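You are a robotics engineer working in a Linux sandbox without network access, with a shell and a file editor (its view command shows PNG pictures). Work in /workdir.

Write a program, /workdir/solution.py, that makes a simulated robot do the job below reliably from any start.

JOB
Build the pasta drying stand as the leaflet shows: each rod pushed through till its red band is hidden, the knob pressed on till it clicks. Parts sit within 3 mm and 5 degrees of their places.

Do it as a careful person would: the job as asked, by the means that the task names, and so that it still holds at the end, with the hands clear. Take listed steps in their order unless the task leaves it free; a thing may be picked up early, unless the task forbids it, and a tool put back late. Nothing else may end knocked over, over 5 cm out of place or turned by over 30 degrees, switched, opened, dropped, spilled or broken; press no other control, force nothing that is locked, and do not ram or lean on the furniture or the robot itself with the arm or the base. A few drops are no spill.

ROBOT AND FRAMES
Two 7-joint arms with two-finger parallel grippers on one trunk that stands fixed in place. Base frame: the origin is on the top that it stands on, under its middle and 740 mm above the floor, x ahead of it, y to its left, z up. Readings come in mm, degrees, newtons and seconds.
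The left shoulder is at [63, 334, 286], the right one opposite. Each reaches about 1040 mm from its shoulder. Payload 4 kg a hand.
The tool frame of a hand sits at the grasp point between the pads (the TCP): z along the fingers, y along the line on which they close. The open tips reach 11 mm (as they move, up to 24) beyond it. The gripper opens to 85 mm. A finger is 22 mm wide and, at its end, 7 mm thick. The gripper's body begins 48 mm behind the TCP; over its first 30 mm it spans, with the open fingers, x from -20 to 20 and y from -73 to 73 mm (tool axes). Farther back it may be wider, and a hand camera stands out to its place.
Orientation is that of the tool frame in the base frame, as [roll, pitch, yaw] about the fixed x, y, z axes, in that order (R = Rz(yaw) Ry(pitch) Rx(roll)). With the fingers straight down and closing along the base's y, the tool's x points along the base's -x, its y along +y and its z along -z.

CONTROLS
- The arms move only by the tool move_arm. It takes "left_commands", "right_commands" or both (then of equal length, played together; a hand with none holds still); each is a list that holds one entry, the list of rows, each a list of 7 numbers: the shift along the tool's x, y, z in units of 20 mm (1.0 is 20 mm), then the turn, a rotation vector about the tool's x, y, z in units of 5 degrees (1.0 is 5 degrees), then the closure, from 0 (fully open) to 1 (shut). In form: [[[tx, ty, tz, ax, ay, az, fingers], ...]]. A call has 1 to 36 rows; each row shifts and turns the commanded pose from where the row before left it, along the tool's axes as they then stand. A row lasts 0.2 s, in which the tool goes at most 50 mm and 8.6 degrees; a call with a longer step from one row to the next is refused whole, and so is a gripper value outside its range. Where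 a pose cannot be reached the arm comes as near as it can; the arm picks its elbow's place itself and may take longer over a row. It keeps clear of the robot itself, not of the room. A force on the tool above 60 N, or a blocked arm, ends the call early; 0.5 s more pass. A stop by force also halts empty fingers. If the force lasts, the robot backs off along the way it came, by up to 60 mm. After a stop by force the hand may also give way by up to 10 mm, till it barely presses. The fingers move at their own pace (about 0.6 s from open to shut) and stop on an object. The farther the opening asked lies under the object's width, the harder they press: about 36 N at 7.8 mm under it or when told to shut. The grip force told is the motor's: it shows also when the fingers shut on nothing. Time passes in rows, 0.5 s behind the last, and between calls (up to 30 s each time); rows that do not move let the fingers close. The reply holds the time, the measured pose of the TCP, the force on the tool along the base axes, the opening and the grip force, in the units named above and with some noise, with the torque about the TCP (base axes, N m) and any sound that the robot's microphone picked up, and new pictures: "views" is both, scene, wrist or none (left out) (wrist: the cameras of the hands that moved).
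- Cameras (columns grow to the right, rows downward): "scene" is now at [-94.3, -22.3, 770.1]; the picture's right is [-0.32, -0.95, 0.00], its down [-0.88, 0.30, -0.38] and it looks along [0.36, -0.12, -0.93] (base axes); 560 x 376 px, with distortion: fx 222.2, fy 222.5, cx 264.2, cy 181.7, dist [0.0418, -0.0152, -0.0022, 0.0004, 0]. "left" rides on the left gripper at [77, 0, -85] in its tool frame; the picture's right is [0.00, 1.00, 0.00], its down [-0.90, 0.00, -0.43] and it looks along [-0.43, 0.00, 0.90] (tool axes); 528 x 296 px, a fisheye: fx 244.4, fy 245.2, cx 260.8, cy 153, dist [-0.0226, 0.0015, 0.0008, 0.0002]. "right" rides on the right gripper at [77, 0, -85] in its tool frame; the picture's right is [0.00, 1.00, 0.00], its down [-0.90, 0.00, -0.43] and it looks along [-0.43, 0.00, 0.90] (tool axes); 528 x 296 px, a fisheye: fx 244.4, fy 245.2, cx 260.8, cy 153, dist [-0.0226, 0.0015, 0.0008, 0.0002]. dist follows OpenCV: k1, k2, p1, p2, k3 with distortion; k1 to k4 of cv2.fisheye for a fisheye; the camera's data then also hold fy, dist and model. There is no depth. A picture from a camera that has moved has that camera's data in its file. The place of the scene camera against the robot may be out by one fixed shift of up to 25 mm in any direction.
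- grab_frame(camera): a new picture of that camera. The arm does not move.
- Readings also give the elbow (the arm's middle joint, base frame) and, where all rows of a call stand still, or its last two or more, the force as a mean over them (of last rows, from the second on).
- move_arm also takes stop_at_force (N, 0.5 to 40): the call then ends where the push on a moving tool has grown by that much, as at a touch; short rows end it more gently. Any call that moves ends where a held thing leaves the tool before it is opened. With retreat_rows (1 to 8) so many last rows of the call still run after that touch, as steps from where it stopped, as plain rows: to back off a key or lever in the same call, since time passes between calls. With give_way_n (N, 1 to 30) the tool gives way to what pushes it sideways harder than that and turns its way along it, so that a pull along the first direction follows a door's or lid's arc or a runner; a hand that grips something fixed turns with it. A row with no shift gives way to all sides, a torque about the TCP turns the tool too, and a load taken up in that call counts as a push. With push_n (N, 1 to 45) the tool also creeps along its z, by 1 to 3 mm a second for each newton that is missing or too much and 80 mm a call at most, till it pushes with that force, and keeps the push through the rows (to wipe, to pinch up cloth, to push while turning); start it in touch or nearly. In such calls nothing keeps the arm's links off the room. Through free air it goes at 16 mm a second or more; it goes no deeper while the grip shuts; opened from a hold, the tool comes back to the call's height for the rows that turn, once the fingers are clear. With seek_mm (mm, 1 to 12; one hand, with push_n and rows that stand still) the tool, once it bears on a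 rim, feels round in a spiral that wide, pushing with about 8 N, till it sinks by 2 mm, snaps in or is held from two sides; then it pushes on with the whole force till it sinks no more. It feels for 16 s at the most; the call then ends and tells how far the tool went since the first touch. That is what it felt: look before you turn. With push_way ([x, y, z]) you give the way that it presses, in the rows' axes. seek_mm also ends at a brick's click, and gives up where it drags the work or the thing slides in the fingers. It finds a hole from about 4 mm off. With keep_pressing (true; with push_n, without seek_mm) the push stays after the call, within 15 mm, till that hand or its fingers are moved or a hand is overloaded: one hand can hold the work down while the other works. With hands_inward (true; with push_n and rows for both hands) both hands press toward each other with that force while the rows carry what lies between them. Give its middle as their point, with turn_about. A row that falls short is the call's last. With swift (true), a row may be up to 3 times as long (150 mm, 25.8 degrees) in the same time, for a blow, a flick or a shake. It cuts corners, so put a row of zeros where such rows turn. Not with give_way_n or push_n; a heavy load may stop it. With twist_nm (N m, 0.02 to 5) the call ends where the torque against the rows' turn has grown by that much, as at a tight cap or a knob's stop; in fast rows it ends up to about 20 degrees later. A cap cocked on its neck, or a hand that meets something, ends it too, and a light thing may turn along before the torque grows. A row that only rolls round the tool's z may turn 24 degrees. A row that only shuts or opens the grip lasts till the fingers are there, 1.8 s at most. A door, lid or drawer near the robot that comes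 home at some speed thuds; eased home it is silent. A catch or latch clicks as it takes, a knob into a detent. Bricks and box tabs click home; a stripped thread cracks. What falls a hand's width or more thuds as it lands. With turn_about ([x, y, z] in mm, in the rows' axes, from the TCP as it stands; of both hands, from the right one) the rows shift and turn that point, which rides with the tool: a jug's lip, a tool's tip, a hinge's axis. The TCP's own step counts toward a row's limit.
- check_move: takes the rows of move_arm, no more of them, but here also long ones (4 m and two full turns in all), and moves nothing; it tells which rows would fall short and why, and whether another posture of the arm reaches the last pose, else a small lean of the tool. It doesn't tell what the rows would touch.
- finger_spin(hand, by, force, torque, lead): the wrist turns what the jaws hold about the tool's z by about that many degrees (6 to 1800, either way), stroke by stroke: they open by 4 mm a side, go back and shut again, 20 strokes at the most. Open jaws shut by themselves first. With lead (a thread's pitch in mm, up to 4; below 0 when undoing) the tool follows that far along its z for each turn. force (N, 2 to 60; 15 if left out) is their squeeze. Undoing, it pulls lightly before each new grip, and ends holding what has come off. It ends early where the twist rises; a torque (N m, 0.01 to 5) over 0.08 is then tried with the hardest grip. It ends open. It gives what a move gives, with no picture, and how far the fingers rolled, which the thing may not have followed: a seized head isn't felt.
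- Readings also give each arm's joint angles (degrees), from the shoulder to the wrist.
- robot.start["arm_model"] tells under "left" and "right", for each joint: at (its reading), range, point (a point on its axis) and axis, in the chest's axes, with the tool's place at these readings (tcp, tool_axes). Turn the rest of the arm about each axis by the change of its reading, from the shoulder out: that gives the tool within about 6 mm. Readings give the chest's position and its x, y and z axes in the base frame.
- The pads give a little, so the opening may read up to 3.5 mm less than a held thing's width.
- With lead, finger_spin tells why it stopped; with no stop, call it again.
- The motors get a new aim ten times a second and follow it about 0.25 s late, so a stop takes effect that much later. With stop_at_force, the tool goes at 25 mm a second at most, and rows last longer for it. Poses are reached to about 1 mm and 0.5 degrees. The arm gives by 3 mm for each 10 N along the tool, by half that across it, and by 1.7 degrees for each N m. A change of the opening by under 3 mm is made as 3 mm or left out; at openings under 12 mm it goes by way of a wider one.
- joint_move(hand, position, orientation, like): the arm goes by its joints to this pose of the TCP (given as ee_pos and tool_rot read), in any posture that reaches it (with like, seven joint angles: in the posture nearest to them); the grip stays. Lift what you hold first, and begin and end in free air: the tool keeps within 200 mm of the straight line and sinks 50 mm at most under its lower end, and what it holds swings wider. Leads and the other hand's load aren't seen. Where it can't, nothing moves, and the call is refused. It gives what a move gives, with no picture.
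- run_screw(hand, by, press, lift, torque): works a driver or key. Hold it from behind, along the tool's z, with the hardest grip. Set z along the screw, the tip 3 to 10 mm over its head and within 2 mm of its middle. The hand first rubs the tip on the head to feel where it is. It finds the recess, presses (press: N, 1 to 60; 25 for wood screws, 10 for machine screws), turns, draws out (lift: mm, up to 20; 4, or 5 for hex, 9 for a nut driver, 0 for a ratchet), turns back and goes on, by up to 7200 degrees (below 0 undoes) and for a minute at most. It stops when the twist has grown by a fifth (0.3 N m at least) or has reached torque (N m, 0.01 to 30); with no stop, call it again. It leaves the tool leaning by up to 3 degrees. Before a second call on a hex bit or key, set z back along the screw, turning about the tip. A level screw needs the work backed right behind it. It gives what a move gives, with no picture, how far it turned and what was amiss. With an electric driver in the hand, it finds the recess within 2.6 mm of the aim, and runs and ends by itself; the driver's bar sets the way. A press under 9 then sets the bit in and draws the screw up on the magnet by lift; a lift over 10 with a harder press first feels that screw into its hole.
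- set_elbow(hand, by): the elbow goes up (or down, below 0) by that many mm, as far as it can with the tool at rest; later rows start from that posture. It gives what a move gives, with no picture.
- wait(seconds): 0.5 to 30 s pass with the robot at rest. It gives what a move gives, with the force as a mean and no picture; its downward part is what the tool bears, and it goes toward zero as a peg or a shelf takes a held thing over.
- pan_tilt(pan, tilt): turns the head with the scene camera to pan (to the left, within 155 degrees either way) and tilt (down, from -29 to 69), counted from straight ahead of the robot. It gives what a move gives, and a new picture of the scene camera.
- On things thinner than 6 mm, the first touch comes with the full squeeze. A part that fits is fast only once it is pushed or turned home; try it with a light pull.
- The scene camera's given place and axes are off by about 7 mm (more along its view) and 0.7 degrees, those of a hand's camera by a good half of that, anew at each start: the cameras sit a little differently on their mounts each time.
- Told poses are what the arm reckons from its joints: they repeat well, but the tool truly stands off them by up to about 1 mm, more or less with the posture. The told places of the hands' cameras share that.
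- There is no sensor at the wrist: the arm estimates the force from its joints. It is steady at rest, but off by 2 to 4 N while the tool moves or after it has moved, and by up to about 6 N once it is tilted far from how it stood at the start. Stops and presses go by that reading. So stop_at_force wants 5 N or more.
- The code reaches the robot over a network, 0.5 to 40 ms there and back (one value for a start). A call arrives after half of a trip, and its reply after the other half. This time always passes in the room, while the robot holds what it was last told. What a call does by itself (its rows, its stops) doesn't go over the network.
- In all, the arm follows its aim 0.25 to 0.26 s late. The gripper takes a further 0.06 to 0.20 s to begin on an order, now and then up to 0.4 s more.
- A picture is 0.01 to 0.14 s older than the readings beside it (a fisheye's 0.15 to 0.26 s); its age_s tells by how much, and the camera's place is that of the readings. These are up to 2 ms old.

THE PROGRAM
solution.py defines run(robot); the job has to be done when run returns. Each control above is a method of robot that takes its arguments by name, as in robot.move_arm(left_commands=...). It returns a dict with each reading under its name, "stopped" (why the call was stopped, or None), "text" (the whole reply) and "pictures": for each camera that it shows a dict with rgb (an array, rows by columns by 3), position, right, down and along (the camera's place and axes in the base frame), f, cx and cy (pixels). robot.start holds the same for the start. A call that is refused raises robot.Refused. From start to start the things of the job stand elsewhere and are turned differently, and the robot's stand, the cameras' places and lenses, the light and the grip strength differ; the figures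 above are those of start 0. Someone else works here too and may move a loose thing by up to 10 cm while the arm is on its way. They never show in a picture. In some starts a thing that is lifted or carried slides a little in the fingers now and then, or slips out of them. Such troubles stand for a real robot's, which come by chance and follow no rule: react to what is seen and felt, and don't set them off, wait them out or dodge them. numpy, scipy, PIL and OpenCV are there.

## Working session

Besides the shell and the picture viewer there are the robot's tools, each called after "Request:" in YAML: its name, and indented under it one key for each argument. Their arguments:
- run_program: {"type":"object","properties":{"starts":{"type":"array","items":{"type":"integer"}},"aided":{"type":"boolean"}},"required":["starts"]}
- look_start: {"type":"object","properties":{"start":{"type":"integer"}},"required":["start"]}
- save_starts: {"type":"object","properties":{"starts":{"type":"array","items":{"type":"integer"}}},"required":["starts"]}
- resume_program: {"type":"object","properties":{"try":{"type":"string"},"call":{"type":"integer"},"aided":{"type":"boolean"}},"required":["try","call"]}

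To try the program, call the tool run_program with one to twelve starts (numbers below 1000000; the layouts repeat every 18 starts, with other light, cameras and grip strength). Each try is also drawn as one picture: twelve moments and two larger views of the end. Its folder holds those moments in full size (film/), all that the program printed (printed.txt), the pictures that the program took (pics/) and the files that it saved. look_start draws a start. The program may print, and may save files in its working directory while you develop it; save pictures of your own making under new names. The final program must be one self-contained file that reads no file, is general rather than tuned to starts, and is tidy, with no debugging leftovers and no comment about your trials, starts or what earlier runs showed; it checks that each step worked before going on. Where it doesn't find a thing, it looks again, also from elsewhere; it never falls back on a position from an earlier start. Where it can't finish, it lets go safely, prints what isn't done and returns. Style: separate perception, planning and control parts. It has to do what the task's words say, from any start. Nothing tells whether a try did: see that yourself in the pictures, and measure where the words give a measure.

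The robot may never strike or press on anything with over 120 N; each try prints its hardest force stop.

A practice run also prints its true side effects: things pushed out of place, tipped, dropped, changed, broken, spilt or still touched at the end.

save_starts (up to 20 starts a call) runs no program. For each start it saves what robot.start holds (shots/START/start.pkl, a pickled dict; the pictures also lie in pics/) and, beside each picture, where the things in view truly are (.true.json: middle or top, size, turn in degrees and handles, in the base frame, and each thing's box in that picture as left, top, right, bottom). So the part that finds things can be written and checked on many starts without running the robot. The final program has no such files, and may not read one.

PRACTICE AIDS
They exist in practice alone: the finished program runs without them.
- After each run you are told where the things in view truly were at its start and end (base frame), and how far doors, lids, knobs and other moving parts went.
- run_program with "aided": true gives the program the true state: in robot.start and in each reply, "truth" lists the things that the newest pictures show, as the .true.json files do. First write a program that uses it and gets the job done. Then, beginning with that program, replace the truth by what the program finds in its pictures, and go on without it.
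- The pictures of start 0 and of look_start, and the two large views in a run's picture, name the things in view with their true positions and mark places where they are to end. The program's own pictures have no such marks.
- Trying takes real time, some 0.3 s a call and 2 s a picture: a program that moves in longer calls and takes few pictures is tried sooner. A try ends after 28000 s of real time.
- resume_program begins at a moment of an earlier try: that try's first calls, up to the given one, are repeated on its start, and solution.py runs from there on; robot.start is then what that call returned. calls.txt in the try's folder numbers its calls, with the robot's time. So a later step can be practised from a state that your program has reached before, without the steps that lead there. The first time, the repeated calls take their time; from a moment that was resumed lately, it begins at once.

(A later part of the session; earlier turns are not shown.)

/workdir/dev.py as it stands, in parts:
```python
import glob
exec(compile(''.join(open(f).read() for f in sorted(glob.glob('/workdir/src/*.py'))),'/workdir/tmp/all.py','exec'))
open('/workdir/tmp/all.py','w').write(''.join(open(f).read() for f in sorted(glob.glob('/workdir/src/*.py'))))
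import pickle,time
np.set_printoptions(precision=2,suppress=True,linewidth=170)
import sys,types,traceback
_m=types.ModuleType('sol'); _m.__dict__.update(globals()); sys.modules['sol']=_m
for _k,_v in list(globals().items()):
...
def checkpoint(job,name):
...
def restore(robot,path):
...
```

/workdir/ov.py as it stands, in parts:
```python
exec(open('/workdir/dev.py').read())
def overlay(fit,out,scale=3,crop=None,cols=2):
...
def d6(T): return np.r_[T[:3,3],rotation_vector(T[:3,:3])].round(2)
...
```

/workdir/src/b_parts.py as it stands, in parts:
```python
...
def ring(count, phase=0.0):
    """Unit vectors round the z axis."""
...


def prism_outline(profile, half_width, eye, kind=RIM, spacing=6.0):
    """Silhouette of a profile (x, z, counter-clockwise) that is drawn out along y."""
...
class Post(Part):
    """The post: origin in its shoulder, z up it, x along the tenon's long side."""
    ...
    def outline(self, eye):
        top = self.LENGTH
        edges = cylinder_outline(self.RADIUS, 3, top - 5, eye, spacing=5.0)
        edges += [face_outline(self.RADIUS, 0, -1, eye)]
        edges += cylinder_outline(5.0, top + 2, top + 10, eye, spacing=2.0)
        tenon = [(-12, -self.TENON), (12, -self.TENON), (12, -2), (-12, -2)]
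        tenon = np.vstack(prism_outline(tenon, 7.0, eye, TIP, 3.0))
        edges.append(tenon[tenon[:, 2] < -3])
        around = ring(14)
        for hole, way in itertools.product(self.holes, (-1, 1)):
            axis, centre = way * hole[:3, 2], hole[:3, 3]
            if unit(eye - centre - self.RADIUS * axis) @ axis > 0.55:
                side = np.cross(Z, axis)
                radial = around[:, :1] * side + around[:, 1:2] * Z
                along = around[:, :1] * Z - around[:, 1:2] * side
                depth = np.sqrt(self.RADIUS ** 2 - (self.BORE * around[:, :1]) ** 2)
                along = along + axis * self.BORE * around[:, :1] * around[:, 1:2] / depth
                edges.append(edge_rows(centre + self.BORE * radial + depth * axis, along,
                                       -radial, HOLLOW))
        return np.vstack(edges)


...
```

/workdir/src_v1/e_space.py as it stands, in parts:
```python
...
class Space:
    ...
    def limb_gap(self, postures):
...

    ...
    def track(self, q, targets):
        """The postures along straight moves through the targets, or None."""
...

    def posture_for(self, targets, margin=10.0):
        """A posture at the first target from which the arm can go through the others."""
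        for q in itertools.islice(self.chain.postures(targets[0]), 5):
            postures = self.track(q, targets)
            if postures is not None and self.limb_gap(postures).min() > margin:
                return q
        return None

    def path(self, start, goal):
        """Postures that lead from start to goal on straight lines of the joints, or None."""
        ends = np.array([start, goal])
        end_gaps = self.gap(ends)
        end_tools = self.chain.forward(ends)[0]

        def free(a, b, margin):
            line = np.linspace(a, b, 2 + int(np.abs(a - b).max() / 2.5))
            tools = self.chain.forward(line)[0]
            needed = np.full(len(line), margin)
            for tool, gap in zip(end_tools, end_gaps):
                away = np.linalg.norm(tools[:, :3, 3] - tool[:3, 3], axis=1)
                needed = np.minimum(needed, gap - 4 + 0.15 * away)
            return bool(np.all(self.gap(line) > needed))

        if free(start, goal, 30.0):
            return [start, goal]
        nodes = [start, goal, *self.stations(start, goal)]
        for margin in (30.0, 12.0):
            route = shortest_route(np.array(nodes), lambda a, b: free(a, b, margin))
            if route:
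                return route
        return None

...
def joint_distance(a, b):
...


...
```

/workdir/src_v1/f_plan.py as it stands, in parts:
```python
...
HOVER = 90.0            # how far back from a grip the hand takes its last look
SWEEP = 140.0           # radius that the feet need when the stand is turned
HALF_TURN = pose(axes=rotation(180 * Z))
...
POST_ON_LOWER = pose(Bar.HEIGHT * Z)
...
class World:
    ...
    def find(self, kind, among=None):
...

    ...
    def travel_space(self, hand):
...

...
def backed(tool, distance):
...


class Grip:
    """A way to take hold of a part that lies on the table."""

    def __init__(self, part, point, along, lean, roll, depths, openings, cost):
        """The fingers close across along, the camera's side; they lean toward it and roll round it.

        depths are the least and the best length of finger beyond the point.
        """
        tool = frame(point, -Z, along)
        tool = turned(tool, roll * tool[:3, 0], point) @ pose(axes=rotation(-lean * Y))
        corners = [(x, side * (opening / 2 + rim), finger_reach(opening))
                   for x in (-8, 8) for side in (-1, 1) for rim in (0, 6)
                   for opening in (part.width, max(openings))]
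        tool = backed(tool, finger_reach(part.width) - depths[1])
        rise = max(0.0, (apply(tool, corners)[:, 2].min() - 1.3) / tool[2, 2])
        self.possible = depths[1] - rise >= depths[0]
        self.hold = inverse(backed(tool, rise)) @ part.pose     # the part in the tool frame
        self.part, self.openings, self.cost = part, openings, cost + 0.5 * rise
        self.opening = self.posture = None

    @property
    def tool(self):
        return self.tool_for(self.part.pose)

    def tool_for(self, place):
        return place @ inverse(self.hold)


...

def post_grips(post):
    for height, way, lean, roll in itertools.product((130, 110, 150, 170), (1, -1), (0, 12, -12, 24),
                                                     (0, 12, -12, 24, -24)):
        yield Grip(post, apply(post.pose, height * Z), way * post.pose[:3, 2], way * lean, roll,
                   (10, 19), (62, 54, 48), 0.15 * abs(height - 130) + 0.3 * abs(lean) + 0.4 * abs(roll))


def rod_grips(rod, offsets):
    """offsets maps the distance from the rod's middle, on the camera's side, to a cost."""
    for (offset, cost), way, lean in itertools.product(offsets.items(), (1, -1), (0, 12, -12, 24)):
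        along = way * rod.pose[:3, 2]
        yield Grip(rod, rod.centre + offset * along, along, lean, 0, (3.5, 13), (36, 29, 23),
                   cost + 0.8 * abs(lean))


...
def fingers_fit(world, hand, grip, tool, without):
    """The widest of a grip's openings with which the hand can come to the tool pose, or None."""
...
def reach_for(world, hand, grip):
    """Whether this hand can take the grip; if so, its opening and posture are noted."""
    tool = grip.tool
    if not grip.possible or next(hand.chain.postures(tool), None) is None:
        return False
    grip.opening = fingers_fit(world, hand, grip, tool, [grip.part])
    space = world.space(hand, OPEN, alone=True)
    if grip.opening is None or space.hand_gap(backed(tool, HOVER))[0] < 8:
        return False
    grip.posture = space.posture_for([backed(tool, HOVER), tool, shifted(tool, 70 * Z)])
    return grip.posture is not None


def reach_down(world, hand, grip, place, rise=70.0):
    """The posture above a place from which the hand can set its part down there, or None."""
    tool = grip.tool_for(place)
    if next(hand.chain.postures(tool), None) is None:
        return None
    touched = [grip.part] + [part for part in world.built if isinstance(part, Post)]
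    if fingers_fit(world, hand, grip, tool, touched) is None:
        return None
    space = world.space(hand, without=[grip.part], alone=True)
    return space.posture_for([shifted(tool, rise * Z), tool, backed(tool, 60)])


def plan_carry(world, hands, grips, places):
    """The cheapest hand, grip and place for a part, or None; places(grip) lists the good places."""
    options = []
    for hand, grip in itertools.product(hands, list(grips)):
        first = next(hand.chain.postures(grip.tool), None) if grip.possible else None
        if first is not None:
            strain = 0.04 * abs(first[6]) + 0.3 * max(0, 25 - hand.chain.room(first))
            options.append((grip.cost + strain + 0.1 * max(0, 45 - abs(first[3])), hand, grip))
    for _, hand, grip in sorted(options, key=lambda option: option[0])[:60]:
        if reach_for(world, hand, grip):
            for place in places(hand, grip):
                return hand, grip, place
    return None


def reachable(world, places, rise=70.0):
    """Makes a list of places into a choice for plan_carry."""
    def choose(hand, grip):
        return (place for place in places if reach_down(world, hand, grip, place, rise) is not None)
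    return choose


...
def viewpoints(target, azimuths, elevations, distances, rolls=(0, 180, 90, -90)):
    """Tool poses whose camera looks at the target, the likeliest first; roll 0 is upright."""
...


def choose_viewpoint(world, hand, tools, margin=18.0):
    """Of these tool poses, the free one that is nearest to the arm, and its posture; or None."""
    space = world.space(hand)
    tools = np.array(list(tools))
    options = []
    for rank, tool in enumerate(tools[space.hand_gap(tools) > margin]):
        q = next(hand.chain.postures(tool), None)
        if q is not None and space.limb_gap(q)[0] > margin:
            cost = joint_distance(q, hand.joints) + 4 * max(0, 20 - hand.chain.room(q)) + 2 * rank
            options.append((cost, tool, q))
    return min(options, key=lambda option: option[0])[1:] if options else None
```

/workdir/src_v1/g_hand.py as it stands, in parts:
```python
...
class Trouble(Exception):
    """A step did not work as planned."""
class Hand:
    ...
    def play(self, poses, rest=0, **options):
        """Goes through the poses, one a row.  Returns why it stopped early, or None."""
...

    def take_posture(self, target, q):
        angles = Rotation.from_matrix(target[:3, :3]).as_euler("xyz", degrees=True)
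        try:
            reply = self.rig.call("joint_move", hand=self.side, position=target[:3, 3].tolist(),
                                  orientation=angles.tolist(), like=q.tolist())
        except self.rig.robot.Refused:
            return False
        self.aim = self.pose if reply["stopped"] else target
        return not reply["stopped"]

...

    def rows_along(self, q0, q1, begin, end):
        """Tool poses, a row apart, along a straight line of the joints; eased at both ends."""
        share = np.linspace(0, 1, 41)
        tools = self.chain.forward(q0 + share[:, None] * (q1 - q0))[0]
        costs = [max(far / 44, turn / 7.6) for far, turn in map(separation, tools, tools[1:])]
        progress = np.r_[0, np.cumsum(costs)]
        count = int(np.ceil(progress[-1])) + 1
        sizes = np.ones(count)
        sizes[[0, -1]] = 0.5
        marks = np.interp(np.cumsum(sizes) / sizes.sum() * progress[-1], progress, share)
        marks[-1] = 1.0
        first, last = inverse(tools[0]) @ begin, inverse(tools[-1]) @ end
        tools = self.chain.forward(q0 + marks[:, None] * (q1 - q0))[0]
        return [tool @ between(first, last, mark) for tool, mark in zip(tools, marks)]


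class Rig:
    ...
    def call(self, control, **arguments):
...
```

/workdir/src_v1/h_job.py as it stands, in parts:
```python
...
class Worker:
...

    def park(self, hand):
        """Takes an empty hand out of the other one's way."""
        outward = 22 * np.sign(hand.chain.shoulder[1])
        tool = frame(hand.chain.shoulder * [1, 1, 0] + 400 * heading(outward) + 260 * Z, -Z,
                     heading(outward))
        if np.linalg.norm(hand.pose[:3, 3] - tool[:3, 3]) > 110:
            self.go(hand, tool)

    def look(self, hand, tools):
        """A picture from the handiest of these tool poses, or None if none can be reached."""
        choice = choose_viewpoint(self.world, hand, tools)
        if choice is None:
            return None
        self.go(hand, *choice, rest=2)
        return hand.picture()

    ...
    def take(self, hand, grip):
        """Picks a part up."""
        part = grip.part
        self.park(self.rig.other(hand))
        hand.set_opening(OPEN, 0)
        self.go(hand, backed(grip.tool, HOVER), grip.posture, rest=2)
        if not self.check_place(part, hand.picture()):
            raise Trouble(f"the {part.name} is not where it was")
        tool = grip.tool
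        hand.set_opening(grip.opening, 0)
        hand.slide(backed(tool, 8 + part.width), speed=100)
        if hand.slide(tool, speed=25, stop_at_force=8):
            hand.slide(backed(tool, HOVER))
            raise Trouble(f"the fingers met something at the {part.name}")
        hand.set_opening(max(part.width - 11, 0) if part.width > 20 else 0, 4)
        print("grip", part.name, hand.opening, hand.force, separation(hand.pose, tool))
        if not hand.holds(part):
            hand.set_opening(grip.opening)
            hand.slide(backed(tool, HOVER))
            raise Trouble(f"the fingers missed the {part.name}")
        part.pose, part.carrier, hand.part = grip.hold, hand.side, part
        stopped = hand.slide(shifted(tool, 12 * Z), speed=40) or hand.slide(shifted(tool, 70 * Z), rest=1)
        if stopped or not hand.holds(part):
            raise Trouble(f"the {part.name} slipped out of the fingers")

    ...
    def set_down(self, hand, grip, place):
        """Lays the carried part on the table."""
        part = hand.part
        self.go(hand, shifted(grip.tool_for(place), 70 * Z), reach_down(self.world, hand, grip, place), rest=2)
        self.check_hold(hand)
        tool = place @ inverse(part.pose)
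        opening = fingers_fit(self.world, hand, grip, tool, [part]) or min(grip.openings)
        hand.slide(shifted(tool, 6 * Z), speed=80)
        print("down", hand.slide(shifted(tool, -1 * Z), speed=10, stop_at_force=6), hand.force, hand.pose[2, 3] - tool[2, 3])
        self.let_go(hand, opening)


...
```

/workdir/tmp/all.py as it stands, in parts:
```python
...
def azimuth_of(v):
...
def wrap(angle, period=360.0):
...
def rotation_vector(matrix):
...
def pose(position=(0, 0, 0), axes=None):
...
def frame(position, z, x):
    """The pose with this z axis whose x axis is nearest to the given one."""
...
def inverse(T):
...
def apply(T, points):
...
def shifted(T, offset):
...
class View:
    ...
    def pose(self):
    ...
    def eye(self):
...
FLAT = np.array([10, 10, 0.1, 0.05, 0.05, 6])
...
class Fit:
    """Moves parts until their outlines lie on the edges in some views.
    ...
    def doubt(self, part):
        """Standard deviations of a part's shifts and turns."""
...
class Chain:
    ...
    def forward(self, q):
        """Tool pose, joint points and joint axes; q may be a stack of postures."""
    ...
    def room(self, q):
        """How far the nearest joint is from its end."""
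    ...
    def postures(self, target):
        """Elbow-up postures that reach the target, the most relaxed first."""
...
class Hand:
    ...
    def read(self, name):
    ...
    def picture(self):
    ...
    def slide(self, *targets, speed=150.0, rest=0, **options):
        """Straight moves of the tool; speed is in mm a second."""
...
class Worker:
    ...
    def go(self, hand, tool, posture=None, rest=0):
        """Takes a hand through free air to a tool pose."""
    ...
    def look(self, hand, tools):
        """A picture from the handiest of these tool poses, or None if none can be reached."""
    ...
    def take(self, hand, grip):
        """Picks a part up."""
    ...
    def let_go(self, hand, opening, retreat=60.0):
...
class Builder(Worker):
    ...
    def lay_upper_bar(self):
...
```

View /workdir/tmp/m.png

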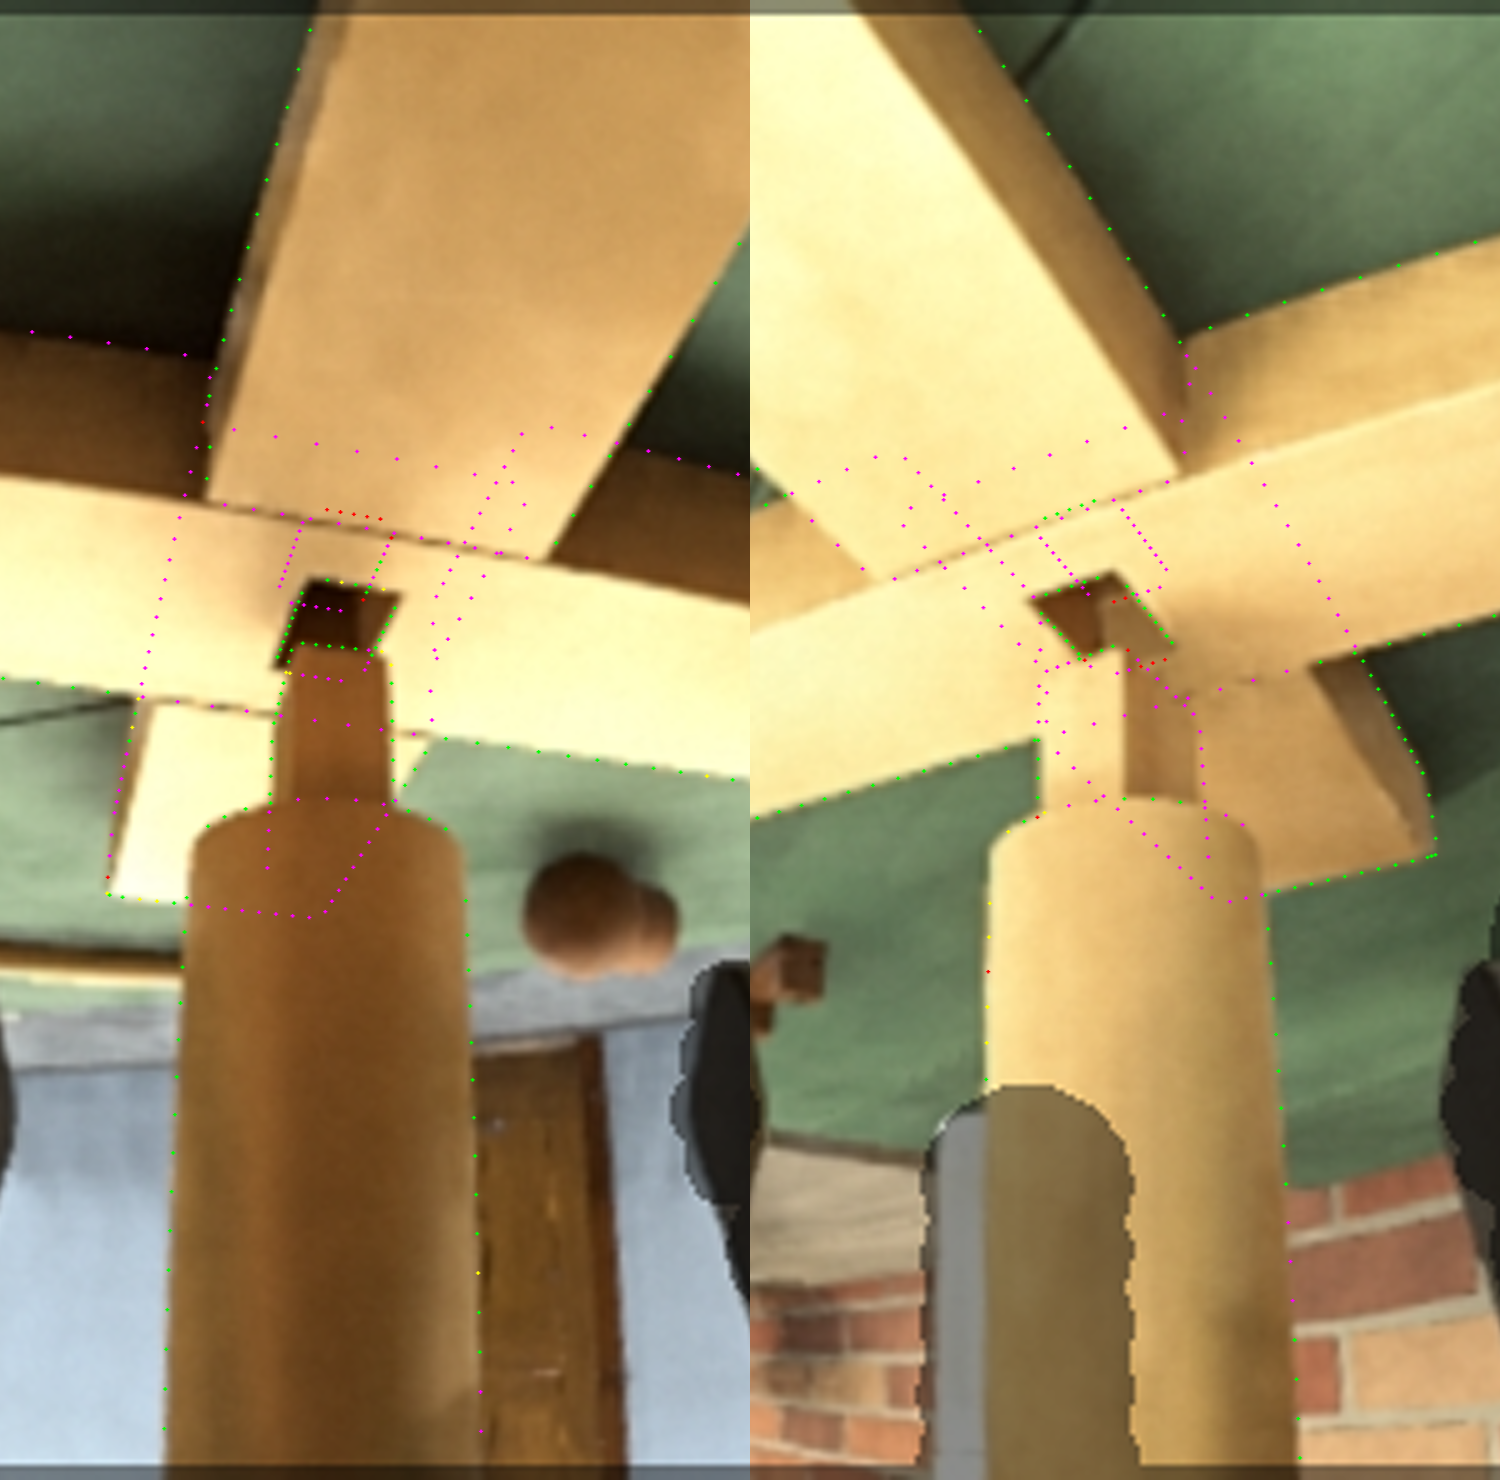

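```bash
cd /workdir && python3 - <<'EOF'
p='src/b_parts.py'; s=open(p).read()
old=s[s.index("        tenon = [(-12"):s.index("        around = ring(14)")]
new='''        tenon = [(-11.2, -self.TENON), (11.2, -self.TENON), (12, -20), (12, -2), (-12, -2), (-12, -20)]
        tenon = np.vstack(prism_outline(tenon, 7.0, eye, TIP, 3.0))
        tenon[:, 1] *= np.interp(tenon[:, 2], [-self.TENON, -20], [0.88, 1])
        edges.append(tenon[tenon[:, 2] < -3])
'''
s=s.replace(old,new); open(p,'w').write(s)
p='src/f_plan.py'; s=open(p).read()
old=s[s.index("def post_grips"):s.index("def rod_grips")]
new='''def post_grips(post):
    """Grips with the camera on the side of the holes."""
    for height, lean, roll in itertools.product((135, 115, 155), (0, 12, -12, 24), (0, 12, -12, 24, -24)):
        yield Grip(post, apply(post.pose, height * Z), post.pose[:3, 2], lean, roll, (10, 19), (62, 54, 48),
                   0.15 * abs(height - 135) + 0.3 * abs(lean) + 0.4 * abs(roll))


'''
s=s.replace(old,new); open(p,'w').write(s)
EOF
cat > src/i_post.py <<'EOF'

    def raise_post(self):
        world = self.world
        lower, upper, post = world.find(LowerBar), world.find(UpperBar), world.find(Post)
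        places = [lower.pose @ POST_ON_LOWER @ turn for turn in (np.eye(4), HALF_TURN)]
        hand, grip, place = plan_carry(world, self.hands, post_grips(post), reachable(world, places))
        print("post by", hand.side, grip.tool_for(place)[:3, 2])
        relative = inverse(upper.pose) @ place
        relative = frame(30 * Z, Z, np.round(relative[:3, 0]))
        self.take(hand, grip)
        self.go(hand, shifted(grip.tool_for(place), 60 * Z), reach_down(world, hand, grip, place), rest=2)
        slack = [4, 1, 3, 6, 4, 1]
        views = [hand.picture()]
        other = self.rig.other(hand)
        azimuths = azimuth_of(hand.pose[:3, 2]) + np.arange(-105, 106, 15)
        for i in range(2):
            view = self.look(other, viewpoints(place[:3, 3] + 45 * Z, azimuths, (35, 45), (200, 230)))
            print("view", view and view.eye)
            views += [view] if view else []
            azimuths = azimuths[np.abs(np.abs(wrap(azimuths - azimuth_of(view.eye - place[:3, 3]))) - 90) < 35]
        for height in (Post.TENON + 5, None):
            before = post.pose
            fit = Fit({post: slack, lower: FLAT, upper: FLAT}, views, 6.0)
            change = post.pose @ inverse(before)
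            print("hold", change[:3, 3], rotation_vector(change[:3, :3]), fit.support[post].T.tolist(), fit.doubt(post))
            error = inverse(upper.pose @ relative) @ hand.pose @ post.pose
            print("error", error[:3, 3], rotation_vector(error[:3, :3]))
            tool = upper.pose @ relative @ inverse(post.pose)
            if height:
                hand.slide(shifted(tool, height * Z), speed=40, rest=2)
                views.append(other.picture())
        self.views = views
        for height in (31, 27, 24, 20, 16, 12, 8, 4, 1, -1, -3):
            stopped = hand.slide(shifted(tool, height * Z), speed=10, stop_at_force=20, rest=2)
            print(height, stopped, hand.force, hand.read("torque"), (hand.pose[:3, 3] - tool[:3, 3]).round(1), self.rig.clicks)
            if stopped:
                break
        other.picture()
EOF
python3 -c "exec(open('dev.py').read())"
```

```text
(no output)
```

Request:
resume_program:
  try: "011_start2"
  call: 58

```text
start 2: the program crashed; ended at 149 s after 12 calls; force stops 0; side effects: ps post is still touched; picture: runs/013_start2/film.png
truly, at the start (base frame, mm): lower foot bar middle [248.0, -190.0, 15.0], turned 75.0 degrees; upper foot bar middle [216.0, 62.0, 15.0], turned 170.0 degrees; drilled post middle [319.0, 162.0, 27.0], turned 90.0 degrees; drying rod middle [325.0, -657.0, 18.0], turned 180.0 degrees; drying rod middle [325.0, -626.0, 18.0], turned -180.0 degrees; drying rod middle [325.0, -597.0, 18.0], turned -180.0 degrees; drying rod middle [325.0, -568.0, 18.0], turned -180.0 degrees; drying rod middle [325.0, -541.0, 18.0], turned 180.0 degrees; drying rod middle [325.0, -512.0, 18.0], turned 180.0 degrees; drying rod middle [325.0, -483.0, 18.0],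 turned 180.0 degrees; drying rod middle [326.0, -734.0, 6.0], turned -6.0 degrees; drying rod middle [440.0, -312.0, 6.0], turned 67.0 degrees; acorn knob middle [455.0, -64.0, 17.0], turned 45.0 degrees; leaflet middle [-26.0, -618.0, 133.0], turned 103.0 degrees
truly, at the end (base frame, mm): lower foot bar middle [294.0, -94.0, 15.0], turned -30.0 degrees; upper foot bar middle [294.0, -94.0, 15.0], turned 60.0 degrees; drilled post middle [318.0, 163.0, 97.0], turned 90.0 degrees; drying rod middle [325.0, -657.0, 18.0], turned 180.0 degrees; drying rod middle [325.0, -626.0, 18.0], turned -180.0 degrees; drying rod middle [325.0, -597.0, 18.0], turned -180.0 degrees; drying rod middle [325.0, -568.0, 18.0], turned -180.0 degrees; drying rod middle [325.0, -541.0, 18.0], turned 180.0 degrees; drying rod middle [325.0, -512.0, 18.0], turned 180.0 degrees; drying rod middle [325.0, -483.0, 18.0], turned 180.0 degrees; drying rod middle [326.0, -734.0, 6.0], turned -6.0 degrees; drying rod middle [440.0, -312.0, 6.0], turned 67.0 degrees; acorn knob middle [455.0, -64.0, 17.0], turned 45.0 degrees
post by left [-0.59 -0.81 -0.  ]
check post [1.1 1.2 0.6] [[107, 30, 62, 0, 0], [97, 18, 62, 0, 0]]
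grip post 37.2 [ 0.9 -2.8 -0.3] (0.48481538164223864, 0.18381617175936177)
Traceback (most recent call last):
  File "solution.py", line 6, in run
    job.raise_post(); checkpoint(job,'a')
    ~~~~~~~~~~~~~~^^
  File "/workdir/tmp/all.py", line 1778, in raise_post
    self.go(hand, shifted(grip.tool_for(place), 60 * Z), reach_down(world, hand, grip, place), rest=2)
    ~~~~~~~^^^^^^^^^^^^^^^^^^^^^^^^^^^^^^^^^^^^^^^^^^^^^^^^^^^^^^^^^^^^^^^^^^^^^^^^^^^^^^^^^^^^^^^^^^^
  File "/workdir/tmp/all.py", line 1600, in go
    hand.travel(space, tool, posture, rest)
    ~~~~~~~~~~~^^^^^^^^^^^^^^^^^^^^^^^^^^^^
  File "/workdir/tmp/all.py", line 1529, in travel
    raise Trouble(f"the {self.side} arm was stopped on its way")
sol.Trouble: the left arm was stopped on its way
```

```bash
cd /workdir && tail -14 runs/013_start2/calls.txt; cat > t7.py <<'EOF'
exec(open('ov.py').read())
job=restore(None,'runs/011_start2/lay_upper_bar.pkl'); world=w=job.world
lower, upper, post = w.find(LowerBar), w.find(UpperBar), w.find(Post)
places = [lower.pose @ POST_ON_LOWER @ turn for turn in (np.eye(4), HALF_TURN)]
hand, grip, place = plan_carry(world, job.hands, post_grips(post), reachable(world, places))
print(grip.posture, reach_down(world,hand,grip,place), hand.chain.limits)
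for q in hand.chain.postures(shifted(grip.tool_for(place),70*Z)): print(q)
EOF
python3 t7.py
```

```text
56 123.3 s move_arm
57 124.2 s move_arm
58 124.2 s grab_frame
59 128.3 s move_arm
60 130.1 s joint_move
61 137.4 s move_arm
62 140.1 s joint_move
63 141.0 s move_arm
64 141.0 s grab_frame
65 142.2 s move_arm
66 144.7 s move_arm
67 146.4 s move_arm
68 147.5 s move_arm
69 148.6 s move_arm
[ 32.16  18.39   0.02 126.22  -0.01  35.4  147.82] [ 21.85  54.42   0.05 105.25 103.42 -94.83 -19.64] [[-175.  175.]
 [-126.  126.]
 [-175.  175.]
 [   2.  145.]
 [-175.  175.]
 [-117.  117.]
 [-175.  175.]]
[ 21.85  54.42   0.05 105.25 103.42 -94.83 -19.64]
[ 21.84  54.4    0.04 105.38 -76.55  94.82 160.47]
[  9.92  56.52 -17.95 104.77 110.36 -81.99 -23.48]
[  9.9   56.5  -17.95 104.89 -69.63  81.98 156.63]
[ -0.37  61.4  -34.5  104.49 -61.31  69.75 150.99]
[ -0.34  61.4  -34.49 104.37 118.69 -69.77 -29.11]
[ -8.28  68.4  -49.08 104.19 -50.8   58.61 142.87]
[ 33.97  55.46  18.18 105.88 -82.71 108.01 162.89]
[  33.97   55.48   18.18  105.75   97.24 -108.    -17.23]
```

```bash
cd /workdir && python3 - <<'EOF'
p='src/e_space.py'; s=open(p).read()
old=s[s.index("    def posture_for("):s.index("    def path(")]
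new='''    def can_follow(self, q, targets):
        postures = self.track(q, targets)
        return postures is not None and self.limb_gap(postures).min() > 8

    def posture_for(self, targets, near):
        """A posture at the first target, like the given one, that can go on through the others."""
        ranked = enumerate(itertools.islice(self.chain.postures(targets[0]), 7))
        ranked = sorted(ranked, key=lambda item: 10 * item[0] + joint_distance(item[1], near))
        return next((q for _, q in ranked if self.can_follow(q, targets)), None)

'''
s=s.replace(old,new); open(p,'w').write(s)

p='src/f_plan.py'; s=open(p).read()
s=s.replace('''    grip.posture = space.posture_for([backed(tool, HOVER), tool, shifted(tool, 70 * Z)])
''','''    grip.posture = space.posture_for(picking(tool), hand.joints)
''')
old=s[s.index("def reach_down("):s.index("def plan_carry(")]
new='''def reach_down(world, hand, grip, place):
    """Whether the hand can set its part down at this place."""
    tool = grip.tool_for(place)
    if next(hand.chain.postures(tool), None) is None:
        return False
    touched = [grip.part] + [part for part in world.built if isinstance(part, Post)]
    space = world.space(hand, without=[grip.part], alone=True)
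    return (fingers_fit(world, hand, grip, tool, touched) is not None
            and space.posture_for(placing(tool), grip.posture) is not None)


'''
s=s.replace(old,new)
s=s.replace('''def reachable(world, places, rise=70.0):''','''def reachable(world, places):''').replace("if reach_down(world, hand, grip, place, rise) is not None)","if reach_down(world, hand, grip, place))")
s=s.replace('''class Grip:''','''def picking(tool):
    """The tool's poses before, at and after a grip."""
    return backed(tool, HOVER), tool, shifted(tool, LIFT * Z)


def placing(tool):
    return shifted(tool, LIFT * Z), tool, backed(tool, 60)


class Grip:''')
s=s.replace("SWEEP = 140.0 ","LIFT = 65.0             # how far a part is lifted before it is carried off\nSWEEP = 140.0 ")
s=s.replace("return min(options, key=lambda option: option[0])[1:] if options else None","return min(options, key=lambda option: option[0])[1] if options else None").replace("options.append((cost, tool, q))","options.append((cost, tool))").replace('the free one that is nearest to the arm, and its posture; or None','the free one that is nearest to the arm, or None')
open(p,'w').write(s)

p='src/g_hand.py'; s=open(p).read()
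old=s[s.index("    def take_posture("):s.index("    def rows_along(")]
new='''    def swing(self, target, q):
        """Goes by the joints to the target and the posture q, in short stages."""
        stages = np.linspace(self.joints, q, 2 + int(np.abs(q - self.joints).max() / 75))[1:]
        for stage, tool in zip(stages, [*self.chain.forward(stages)[0][:-1], target]):
            angles = Rotation.from_matrix(tool[:3, :3]).as_euler("xyz", degrees=True)
            try:
                stopped = self.rig.call("joint_move", hand=self.side, position=tool[:3, 3].tolist(),
                                        orientation=angles.tolist(), like=stage.tolist())["stopped"]
            except self.rig.robot.Refused as refusal:
                stopped = str(refusal)
            print("swing", self.side, stage, self.joints, stopped)
            self.aim = self.pose if stopped else tool
            if stopped:
                return stopped
        return None

    def travel(self, space, targets, q, rest=0):
        """Goes through free air to the first target, where the posture q suits the others."""
        route = space.path(self.joints, q)
        if route is None:
            raise Trouble(f"the {self.side} arm has no free path")
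        poses, here, stopped = [], self.joints, None
        for station in route[1:]:
            end = targets[0] if station is route[-1] else self.chain.forward(station)[0]
            leg = self.rows_along(here, station, poses[-1] if poses else self.aim, end)
            if space.can_follow(here, leg):
                poses, here = poses + leg, space.track(here, leg)[-1]
            else:
                stopped = stopped or self.play(poses) or self.swing(end, station)
                poses, here = [], self.joints
        stopped = stopped or self.play(poses, rest)
        print("travel", self.side, len(route), q, self.joints, stopped, self.rig.reading["time"])
        if not stopped and (self.chain.room(self.joints) < 4 or not space.can_follow(self.joints, targets)):
            stopped = self.swing(targets[0], q) or self.play([], rest)
        if stopped:
            raise Trouble(f"the {self.side} arm was stopped on its way: {stopped}")

'''
s=s.replace(old,new); open(p,'w').write(s)

p='src/h_job.py'; s=open(p).read()
old=s[s.index("    def go("):s.index("    def park(")]
new='''    def go(self, hand, *tools, rest=0):
        """Takes a hand through free air to the first pose, ready to slide through the others."""
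        space = self.world.travel_space(hand)
        posture = space.posture_for(tools, hand.joints)
        if posture is None:
            raise Trouble(f"the {hand.side} arm cannot reach {tools[0][:3, 3].round()}")
        hand.travel(space, tools, posture, rest)

'''
s=s.replace(old,new)
s=s.replace("self.go(hand, *choice, rest=2)","self.go(hand, choice, rest=2)")
s=s.replace("self.go(hand, backed(grip.tool, HOVER), grip.posture, rest=2)","self.go(hand, *picking(grip.tool), rest=2)")
s=s.replace("hand.slide(shifted(tool, 70 * Z), rest=1)","hand.slide(shifted(tool, LIFT * Z), rest=1)")
s=s.replace("self.go(hand, shifted(grip.tool_for(place), 70 * Z), reach_down(self.world, hand, grip, place), rest=2)","self.go(hand, *placing(grip.tool_for(place)), rest=2)")
s=s.replace("self.go(hand, shifted(grip.tool_for(place), 60 * Z), reach_down(world, hand, grip, place), rest=2)","self.go(hand, *placing(grip.tool_for(place)), rest=2)")
open(p,'w').write(s)
p='src/i_post.py'; s=open(p).read()
s=s.replace("self.go(hand, shifted(grip.tool_for(place), 60 * Z), reach_down(world, hand, grip, place), rest=2)","self.go(hand, *placing(grip.tool_for(place)), rest=2)")
open(p,'w').write(s)
EOF
python3 -c "exec(open('dev.py').read())"
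```

```text
(no output)
```

Request:
resume_program:
  try: "011_start2"
  call: 58

```text
start 2: the program ran to its end; ended at 182 s after 30 calls; force stops 0; side effects: ps post is still touched; picture: runs/014_start2/film.png
truly, at the start (base frame, mm): lower foot bar middle [248.0, -190.0, 15.0], turned 75.0 degrees; upper foot bar middle [216.0, 62.0, 15.0], turned 170.0 degrees; drilled post middle [319.0, 162.0, 27.0], turned 90.0 degrees; drying rod middle [325.0, -657.0, 18.0], turned 180.0 degrees; drying rod middle [325.0, -626.0, 18.0], turned -180.0 degrees; drying rod middle [325.0, -597.0, 18.0], turned -180.0 degrees; drying rod middle [325.0, -568.0, 18.0], turned -180.0 degrees; drying rod middle [325.0, -541.0, 18.0], turned 180.0 degrees; drying rod middle [325.0, -512.0, 18.0], turned 180.0 degrees; drying rod middle [325.0, -483.0, 18.0], turned 180.0 degrees; drying rod middle [326.0, -734.0, 6.0], turned -6.0 degrees; drying rod middle [440.0, -312.0, 6.0], turned 67.0 degrees; acorn knob middle [455.0, -64.0, 17.0], turned 45.0 degrees; leaflet middle [-26.0, -618.0, 133.0], turned 103.0 degrees
truly, at the end (base frame, mm): lower foot bar middle [294.0, -94.0, 15.0], turned -30.0 degrees; upper foot bar middle [294.0, -94.0, 15.0], turned 60.0 degrees; drilled post middle [292.0, -92.0, 174.0], turned 150.0 degrees; drying rod middle [325.0, -657.0, 18.0], turned 180.0 degrees; drying rod middle [325.0, -626.0, 18.0], turned -180.0 degrees; drying rod middle [325.0, -597.0, 18.0], turned -180.0 degrees; drying rod middle [325.0, -568.0, 18.0], turned -180.0 degrees; drying rod middle [325.0, -541.0, 18.0], turned 180.0 degrees; drying rod middle [325.0, -512.0, 18.0], turned 180.0 degrees; drying rod middle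 [325.0, -483.0, 18.0], turned 180.0 degrees; drying rod middle [326.0, -734.0, 6.0], turned -6.0 degrees; drying rod middle [440.0, -312.0, 6.0], turned 67.0 degrees; acorn knob middle [455.0, -64.0, 17.0], turned 45.0 degrees
post by left [-0.59 -0.81 -0.  ]
travel right 2 [  9.29  17.41  41.49  98.83 -12.31  68.42  13.47] [-42.7  17.1 -26.7  97.1   8.   67.5  -8. ] None 128.2
travel left 3 [  2.54  23.3  -38.01 125.22  23.11  38.36 123.22] [  1.   23.9 -40.2 125.   24.6  39.  121.5] None 135.5
check post [1.3 1.1 0.7] [[107, 30, 62, 0, 0], [97, 17, 62, 0, 0]]
grip post 37.2 [-0.2  0.   0.9] (0.4414289009122127, 0.2821153419358412)
travel left 3 [ 21.84  55.07   0.04 105.26 -76.51  94.7  161.01] [-12.2  74.9 -57.9 103.6 -41.   51.9 135.4] None 147.9
swing left [ 21.84  55.07   0.04 105.26 -76.51  94.7  161.01] [ 20.   55.1  -2.7 105.  -75.3  92.7 160.1] None
travel right 2 [ -12.56   43.68    0.07  120.81  -47.6    68.75 -120.05] [ -16.9   43.9   -6.1  120.6  -45.    65.7 -123.5] None 158.0
view [ 276.03 -247.66  187.05]
travel right 3 [ 13.35  28.83   0.04 104.07 -23.74  69.01 -36.68] [ -9.5  33.5 -33.8 103.2  -7.8  64.3 -54.1] None 164.0
view [ 441.65 -199.56  202.66]
hold [ 0.96  0.34 -0.18] [ 0.24 -0.46 -0.29] [[130.0, 60.0, 23.0, 0.0, 0.0], [109.0, 28.0, 23.0, 0.0, 0.0]] [0.23 0.44 0.46 0.3  0.11 0.11]
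error [-0.44 -2.95 66.24] [-0.71 -1.3   0.22]
hold [-0.05 -0.01  0.03] [-0.04  0.04  0.06] [[176.0, 90.0, 30.0, 0.0, 0.0], [141.0, 43.0, 28.0, 0.0, 0.0]] [0.18 0.4  0.4  0.28 0.09 0.1 ]
error [-0.46  0.48 32.77] [ 0.18 -0.09 -0.22]
31 None [-1.6  2.5 -2.8] [ 0.07 -0.23  0.85] [ 0.2 -0.  30.8] 0
27 None [-1.7  3.1 -3.1] [ 0.   -0.18  0.94] [ 0.   0.1 27.4] 0
24 None [-1.5  3.2 -3.3] [ 0.11 -0.16  0.92] [ 0.1 -0.  24.2] 0
20 None [-0.8  4.  -2.7] [ 0.08 -0.17  0.91] [ 0.2  0.3 20.4] 0
16 None [-2.4  4.1 -1.6] [ 0.22 -0.26  1.05] [ 0.2  0.2 16.3] 0
12 None [-2.7  4.6 -3.2] [ 0.11 -0.13  1.22] [ 0.2 -0.6 12.4] 0
8 None [-1.4  4.5 -2.2] [ 0.23 -0.1   1.  ] [ 0.3 -0.5  8.9] 0
4 None [-1.   4.5 -2.2] [ 0.23 -0.24  1.03] [ 0.1 -0.6  4.5] 0
1 None [-2.5  4.  -1.8] [ 0.27 -0.36  1.15] [ 0.4 -0.7  2.1] 0
-1 None [-2.2  4.1  1.2] [ 0.23 -0.26  1.17] [ 0.4 -0.5  0.4] 0
-3 None [-1.9  4.2  4.8] [ 0.27 -0.24  1.14] [ 0.4 -0.6  0.4] 0
== checkpoint a time 181.9
```

```bash
cd /workdir && tail -2 runs/014_start2/calls.txt; cat > solution.py <<'EOF'
exec(open('/workdir/dev.py').read())
def run(robot):
    job=restore(robot,f'/workdir/runs/014_start2/a.pkl'); w=job.world; L,R=job.hands
    lower, upper, post = w.find(LowerBar), w.find(UpperBar), w.find(Post)
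    r=robot.wait(seconds=1); print(r['text'])
    job.let_go(L,62,70)
    w.loose.remove(post); w.built.append(post)
    L.play([],2)
    job.views=[L.picture(),R.picture()]
    checkpoint(job,'a')
EOF
cat > t6.py <<'EOF'
exec(open('ov.py').read())
job=restore(None,'runs/014_start2/a.pkl'); w=job.world
lower, upper, post = w.find(LowerBar), w.find(UpperBar), w.find(Post)
V=job.views
f=Fit({post:[4,1,3,6,4,1],lower:FLAT,upper:FLAT},V,3.0)
print(d6(V[-1].tools['left']@post.pose)[:3],(V[-1].tools['left']@post.pose)[:3,2]*144, lower.pose[:3,3],upper.pose[:3,3])
for v in V: print(f.change[f.slots[v]])
for c in f.cameras: print(c.side,d6(c.mount),f.change[f.slots[c]],np.sqrt(np.diag(np.linalg.inv(c.certainty))))
overlay(f,'tmp/m.png',2,(80,0,450,296))
EOF
python3 t6.py
```

```text
87 181.9 s move_arm
88 181.9 s grab_frame
[292.96 -92.97  63.1 ] [ -1.93   1.51 143.98] [294.18 -93.06   0.56] [293.82 -92.86   0.32]
[ 0.    0.    0.    0.    0.    0.   -0.15]
[ 0.11 -0.44 -0.06 -0.02 -0.05  0.04 -0.13]
[-0.05  0.18 -0.14 -0.01  0.04 -0.04 -0.11]
[-0.1   0.14 -0.09 -0.01  0.02  0.   -0.09]
left [ 2.7   1.46  2.82  0.23 -0.1   0.26] [-1.33 -0.94 -0.89 -0.14  0.05 -0.06] [0.93 1.18 1.1  0.19 0.17 0.19]
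right [ 1.04 -0.55  5.89 -0.12  0.3   0.46] [-0.17 -0.7  -1.12 -0.13  0.02  0.02] [0.89 1.04 1.04 0.17 0.16 0.19]
```

Request:
resume_program:
  try: "014_start2"
  call: 88

```text
start 2: the program ran to its end; ended at 188 s after 6 calls; force stops 0; side effects: none; picture: runs/015_start2/film.png
truly, at the start (base frame, mm): lower foot bar middle [248.0, -190.0, 15.0], turned 75.0 degrees; upper foot bar middle [216.0, 62.0, 15.0], turned 170.0 degrees; drilled post middle [319.0, 162.0, 27.0], turned 90.0 degrees; drying rod middle [325.0, -657.0, 18.0], turned 180.0 degrees; drying rod middle [325.0, -626.0, 18.0], turned -180.0 degrees; drying rod middle [325.0, -597.0, 18.0], turned -180.0 degrees; drying rod middle [325.0, -568.0, 18.0], turned -180.0 degrees; drying rod middle [325.0, -541.0, 18.0], turned 180.0 degrees; drying rod middle [325.0, -512.0, 18.0], turned 180.0 degrees; drying rod middle [325.0, -483.0, 18.0], turned 180.0 degrees; drying rod middle [326.0, -734.0, 6.0], turned -6.0 degrees; drying rod middle [440.0, -312.0, 6.0], turned 67.0 degrees; acorn knob middle [455.0, -64.0, 17.0], turned 45.0 degrees; leaflet middle [-26.0, -618.0, 133.0], turned 103.0 degrees
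truly, at the end (base frame, mm): lower foot bar middle [294.0, -94.0, 15.0], turned -29.0 degrees; upper foot bar middle [294.0, -94.0, 15.0], turned 62.0 degrees; drilled post middle [294.0, -94.0, 174.0], turned 152.0 degrees; drying rod middle [325.0, -657.0, 18.0], turned 180.0 degrees; drying rod middle [325.0, -626.0, 18.0], turned -180.0 degrees; drying rod middle [325.0, -597.0, 18.0], turned -180.0 degrees; drying rod middle [325.0, -568.0, 18.0], turned -180.0 degrees; drying rod middle [325.0, -541.0, 18.0], turned 180.0 degrees; drying rod middle [325.0, -512.0, 18.0], turned 180.0 degrees; drying rod middle [325.0, -483.0, 18.0], turned 180.0 degrees; drying rod middle [326.0, -734.0, 6.0], turned -6.0 degrees; drying rod middle [440.0, -312.0, 6.0], turned 67.0 degrees; acorn knob middle [455.0, -64.0, 17.0], turned 45.0 degrees
time: 183.4
left_ee_pos: [294.1, -89.2, 164.7]
left_tool_rot: [-64.7, -88.7, 118.2]
left_ft_force: [-3.4, 4.7, 6.0]
left_mean force: [-3.34, 4.63, 5.8]
left_torque: [0.38, -0.38, 1.33]
left_gripper_width: 37.2
left_gripper_force: 26.8
left_joint angles: [20.1, 64.5, -2.8, 102.4, -74.8, 91.5, 167.9]
left_elbow: [418.0, 204.9, 467.1]
right_ee_pos: [358.3, -138.1, 171.6]
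right_tool_rot: [179.8, 29.6, -36.4]
right_ft_force: [-0.4, -0.4, 0.5]
right_mean force: [-0.45, -0.37, 0.45]
right_torque: [0.06, 0.08, -0.05]
right_gripper_width: 70.4
right_gripper_force: 0.1
right_joint angles: [-9.5, 33.5, -33.9, 103.1, -7.7, 64.5, -54.4]
right_elbow: [285.0, -374.0, 638.1]
chest position: [0.1, -0.1, 286.0]
chest axes: [[1.0, 0.0, 0.0], [0.0, 1.0, 0.0], [0.0, 0.0, 1.0]]
head pan, tilt: [-25.4, 63.3]
== checkpoint a time 187.8
```

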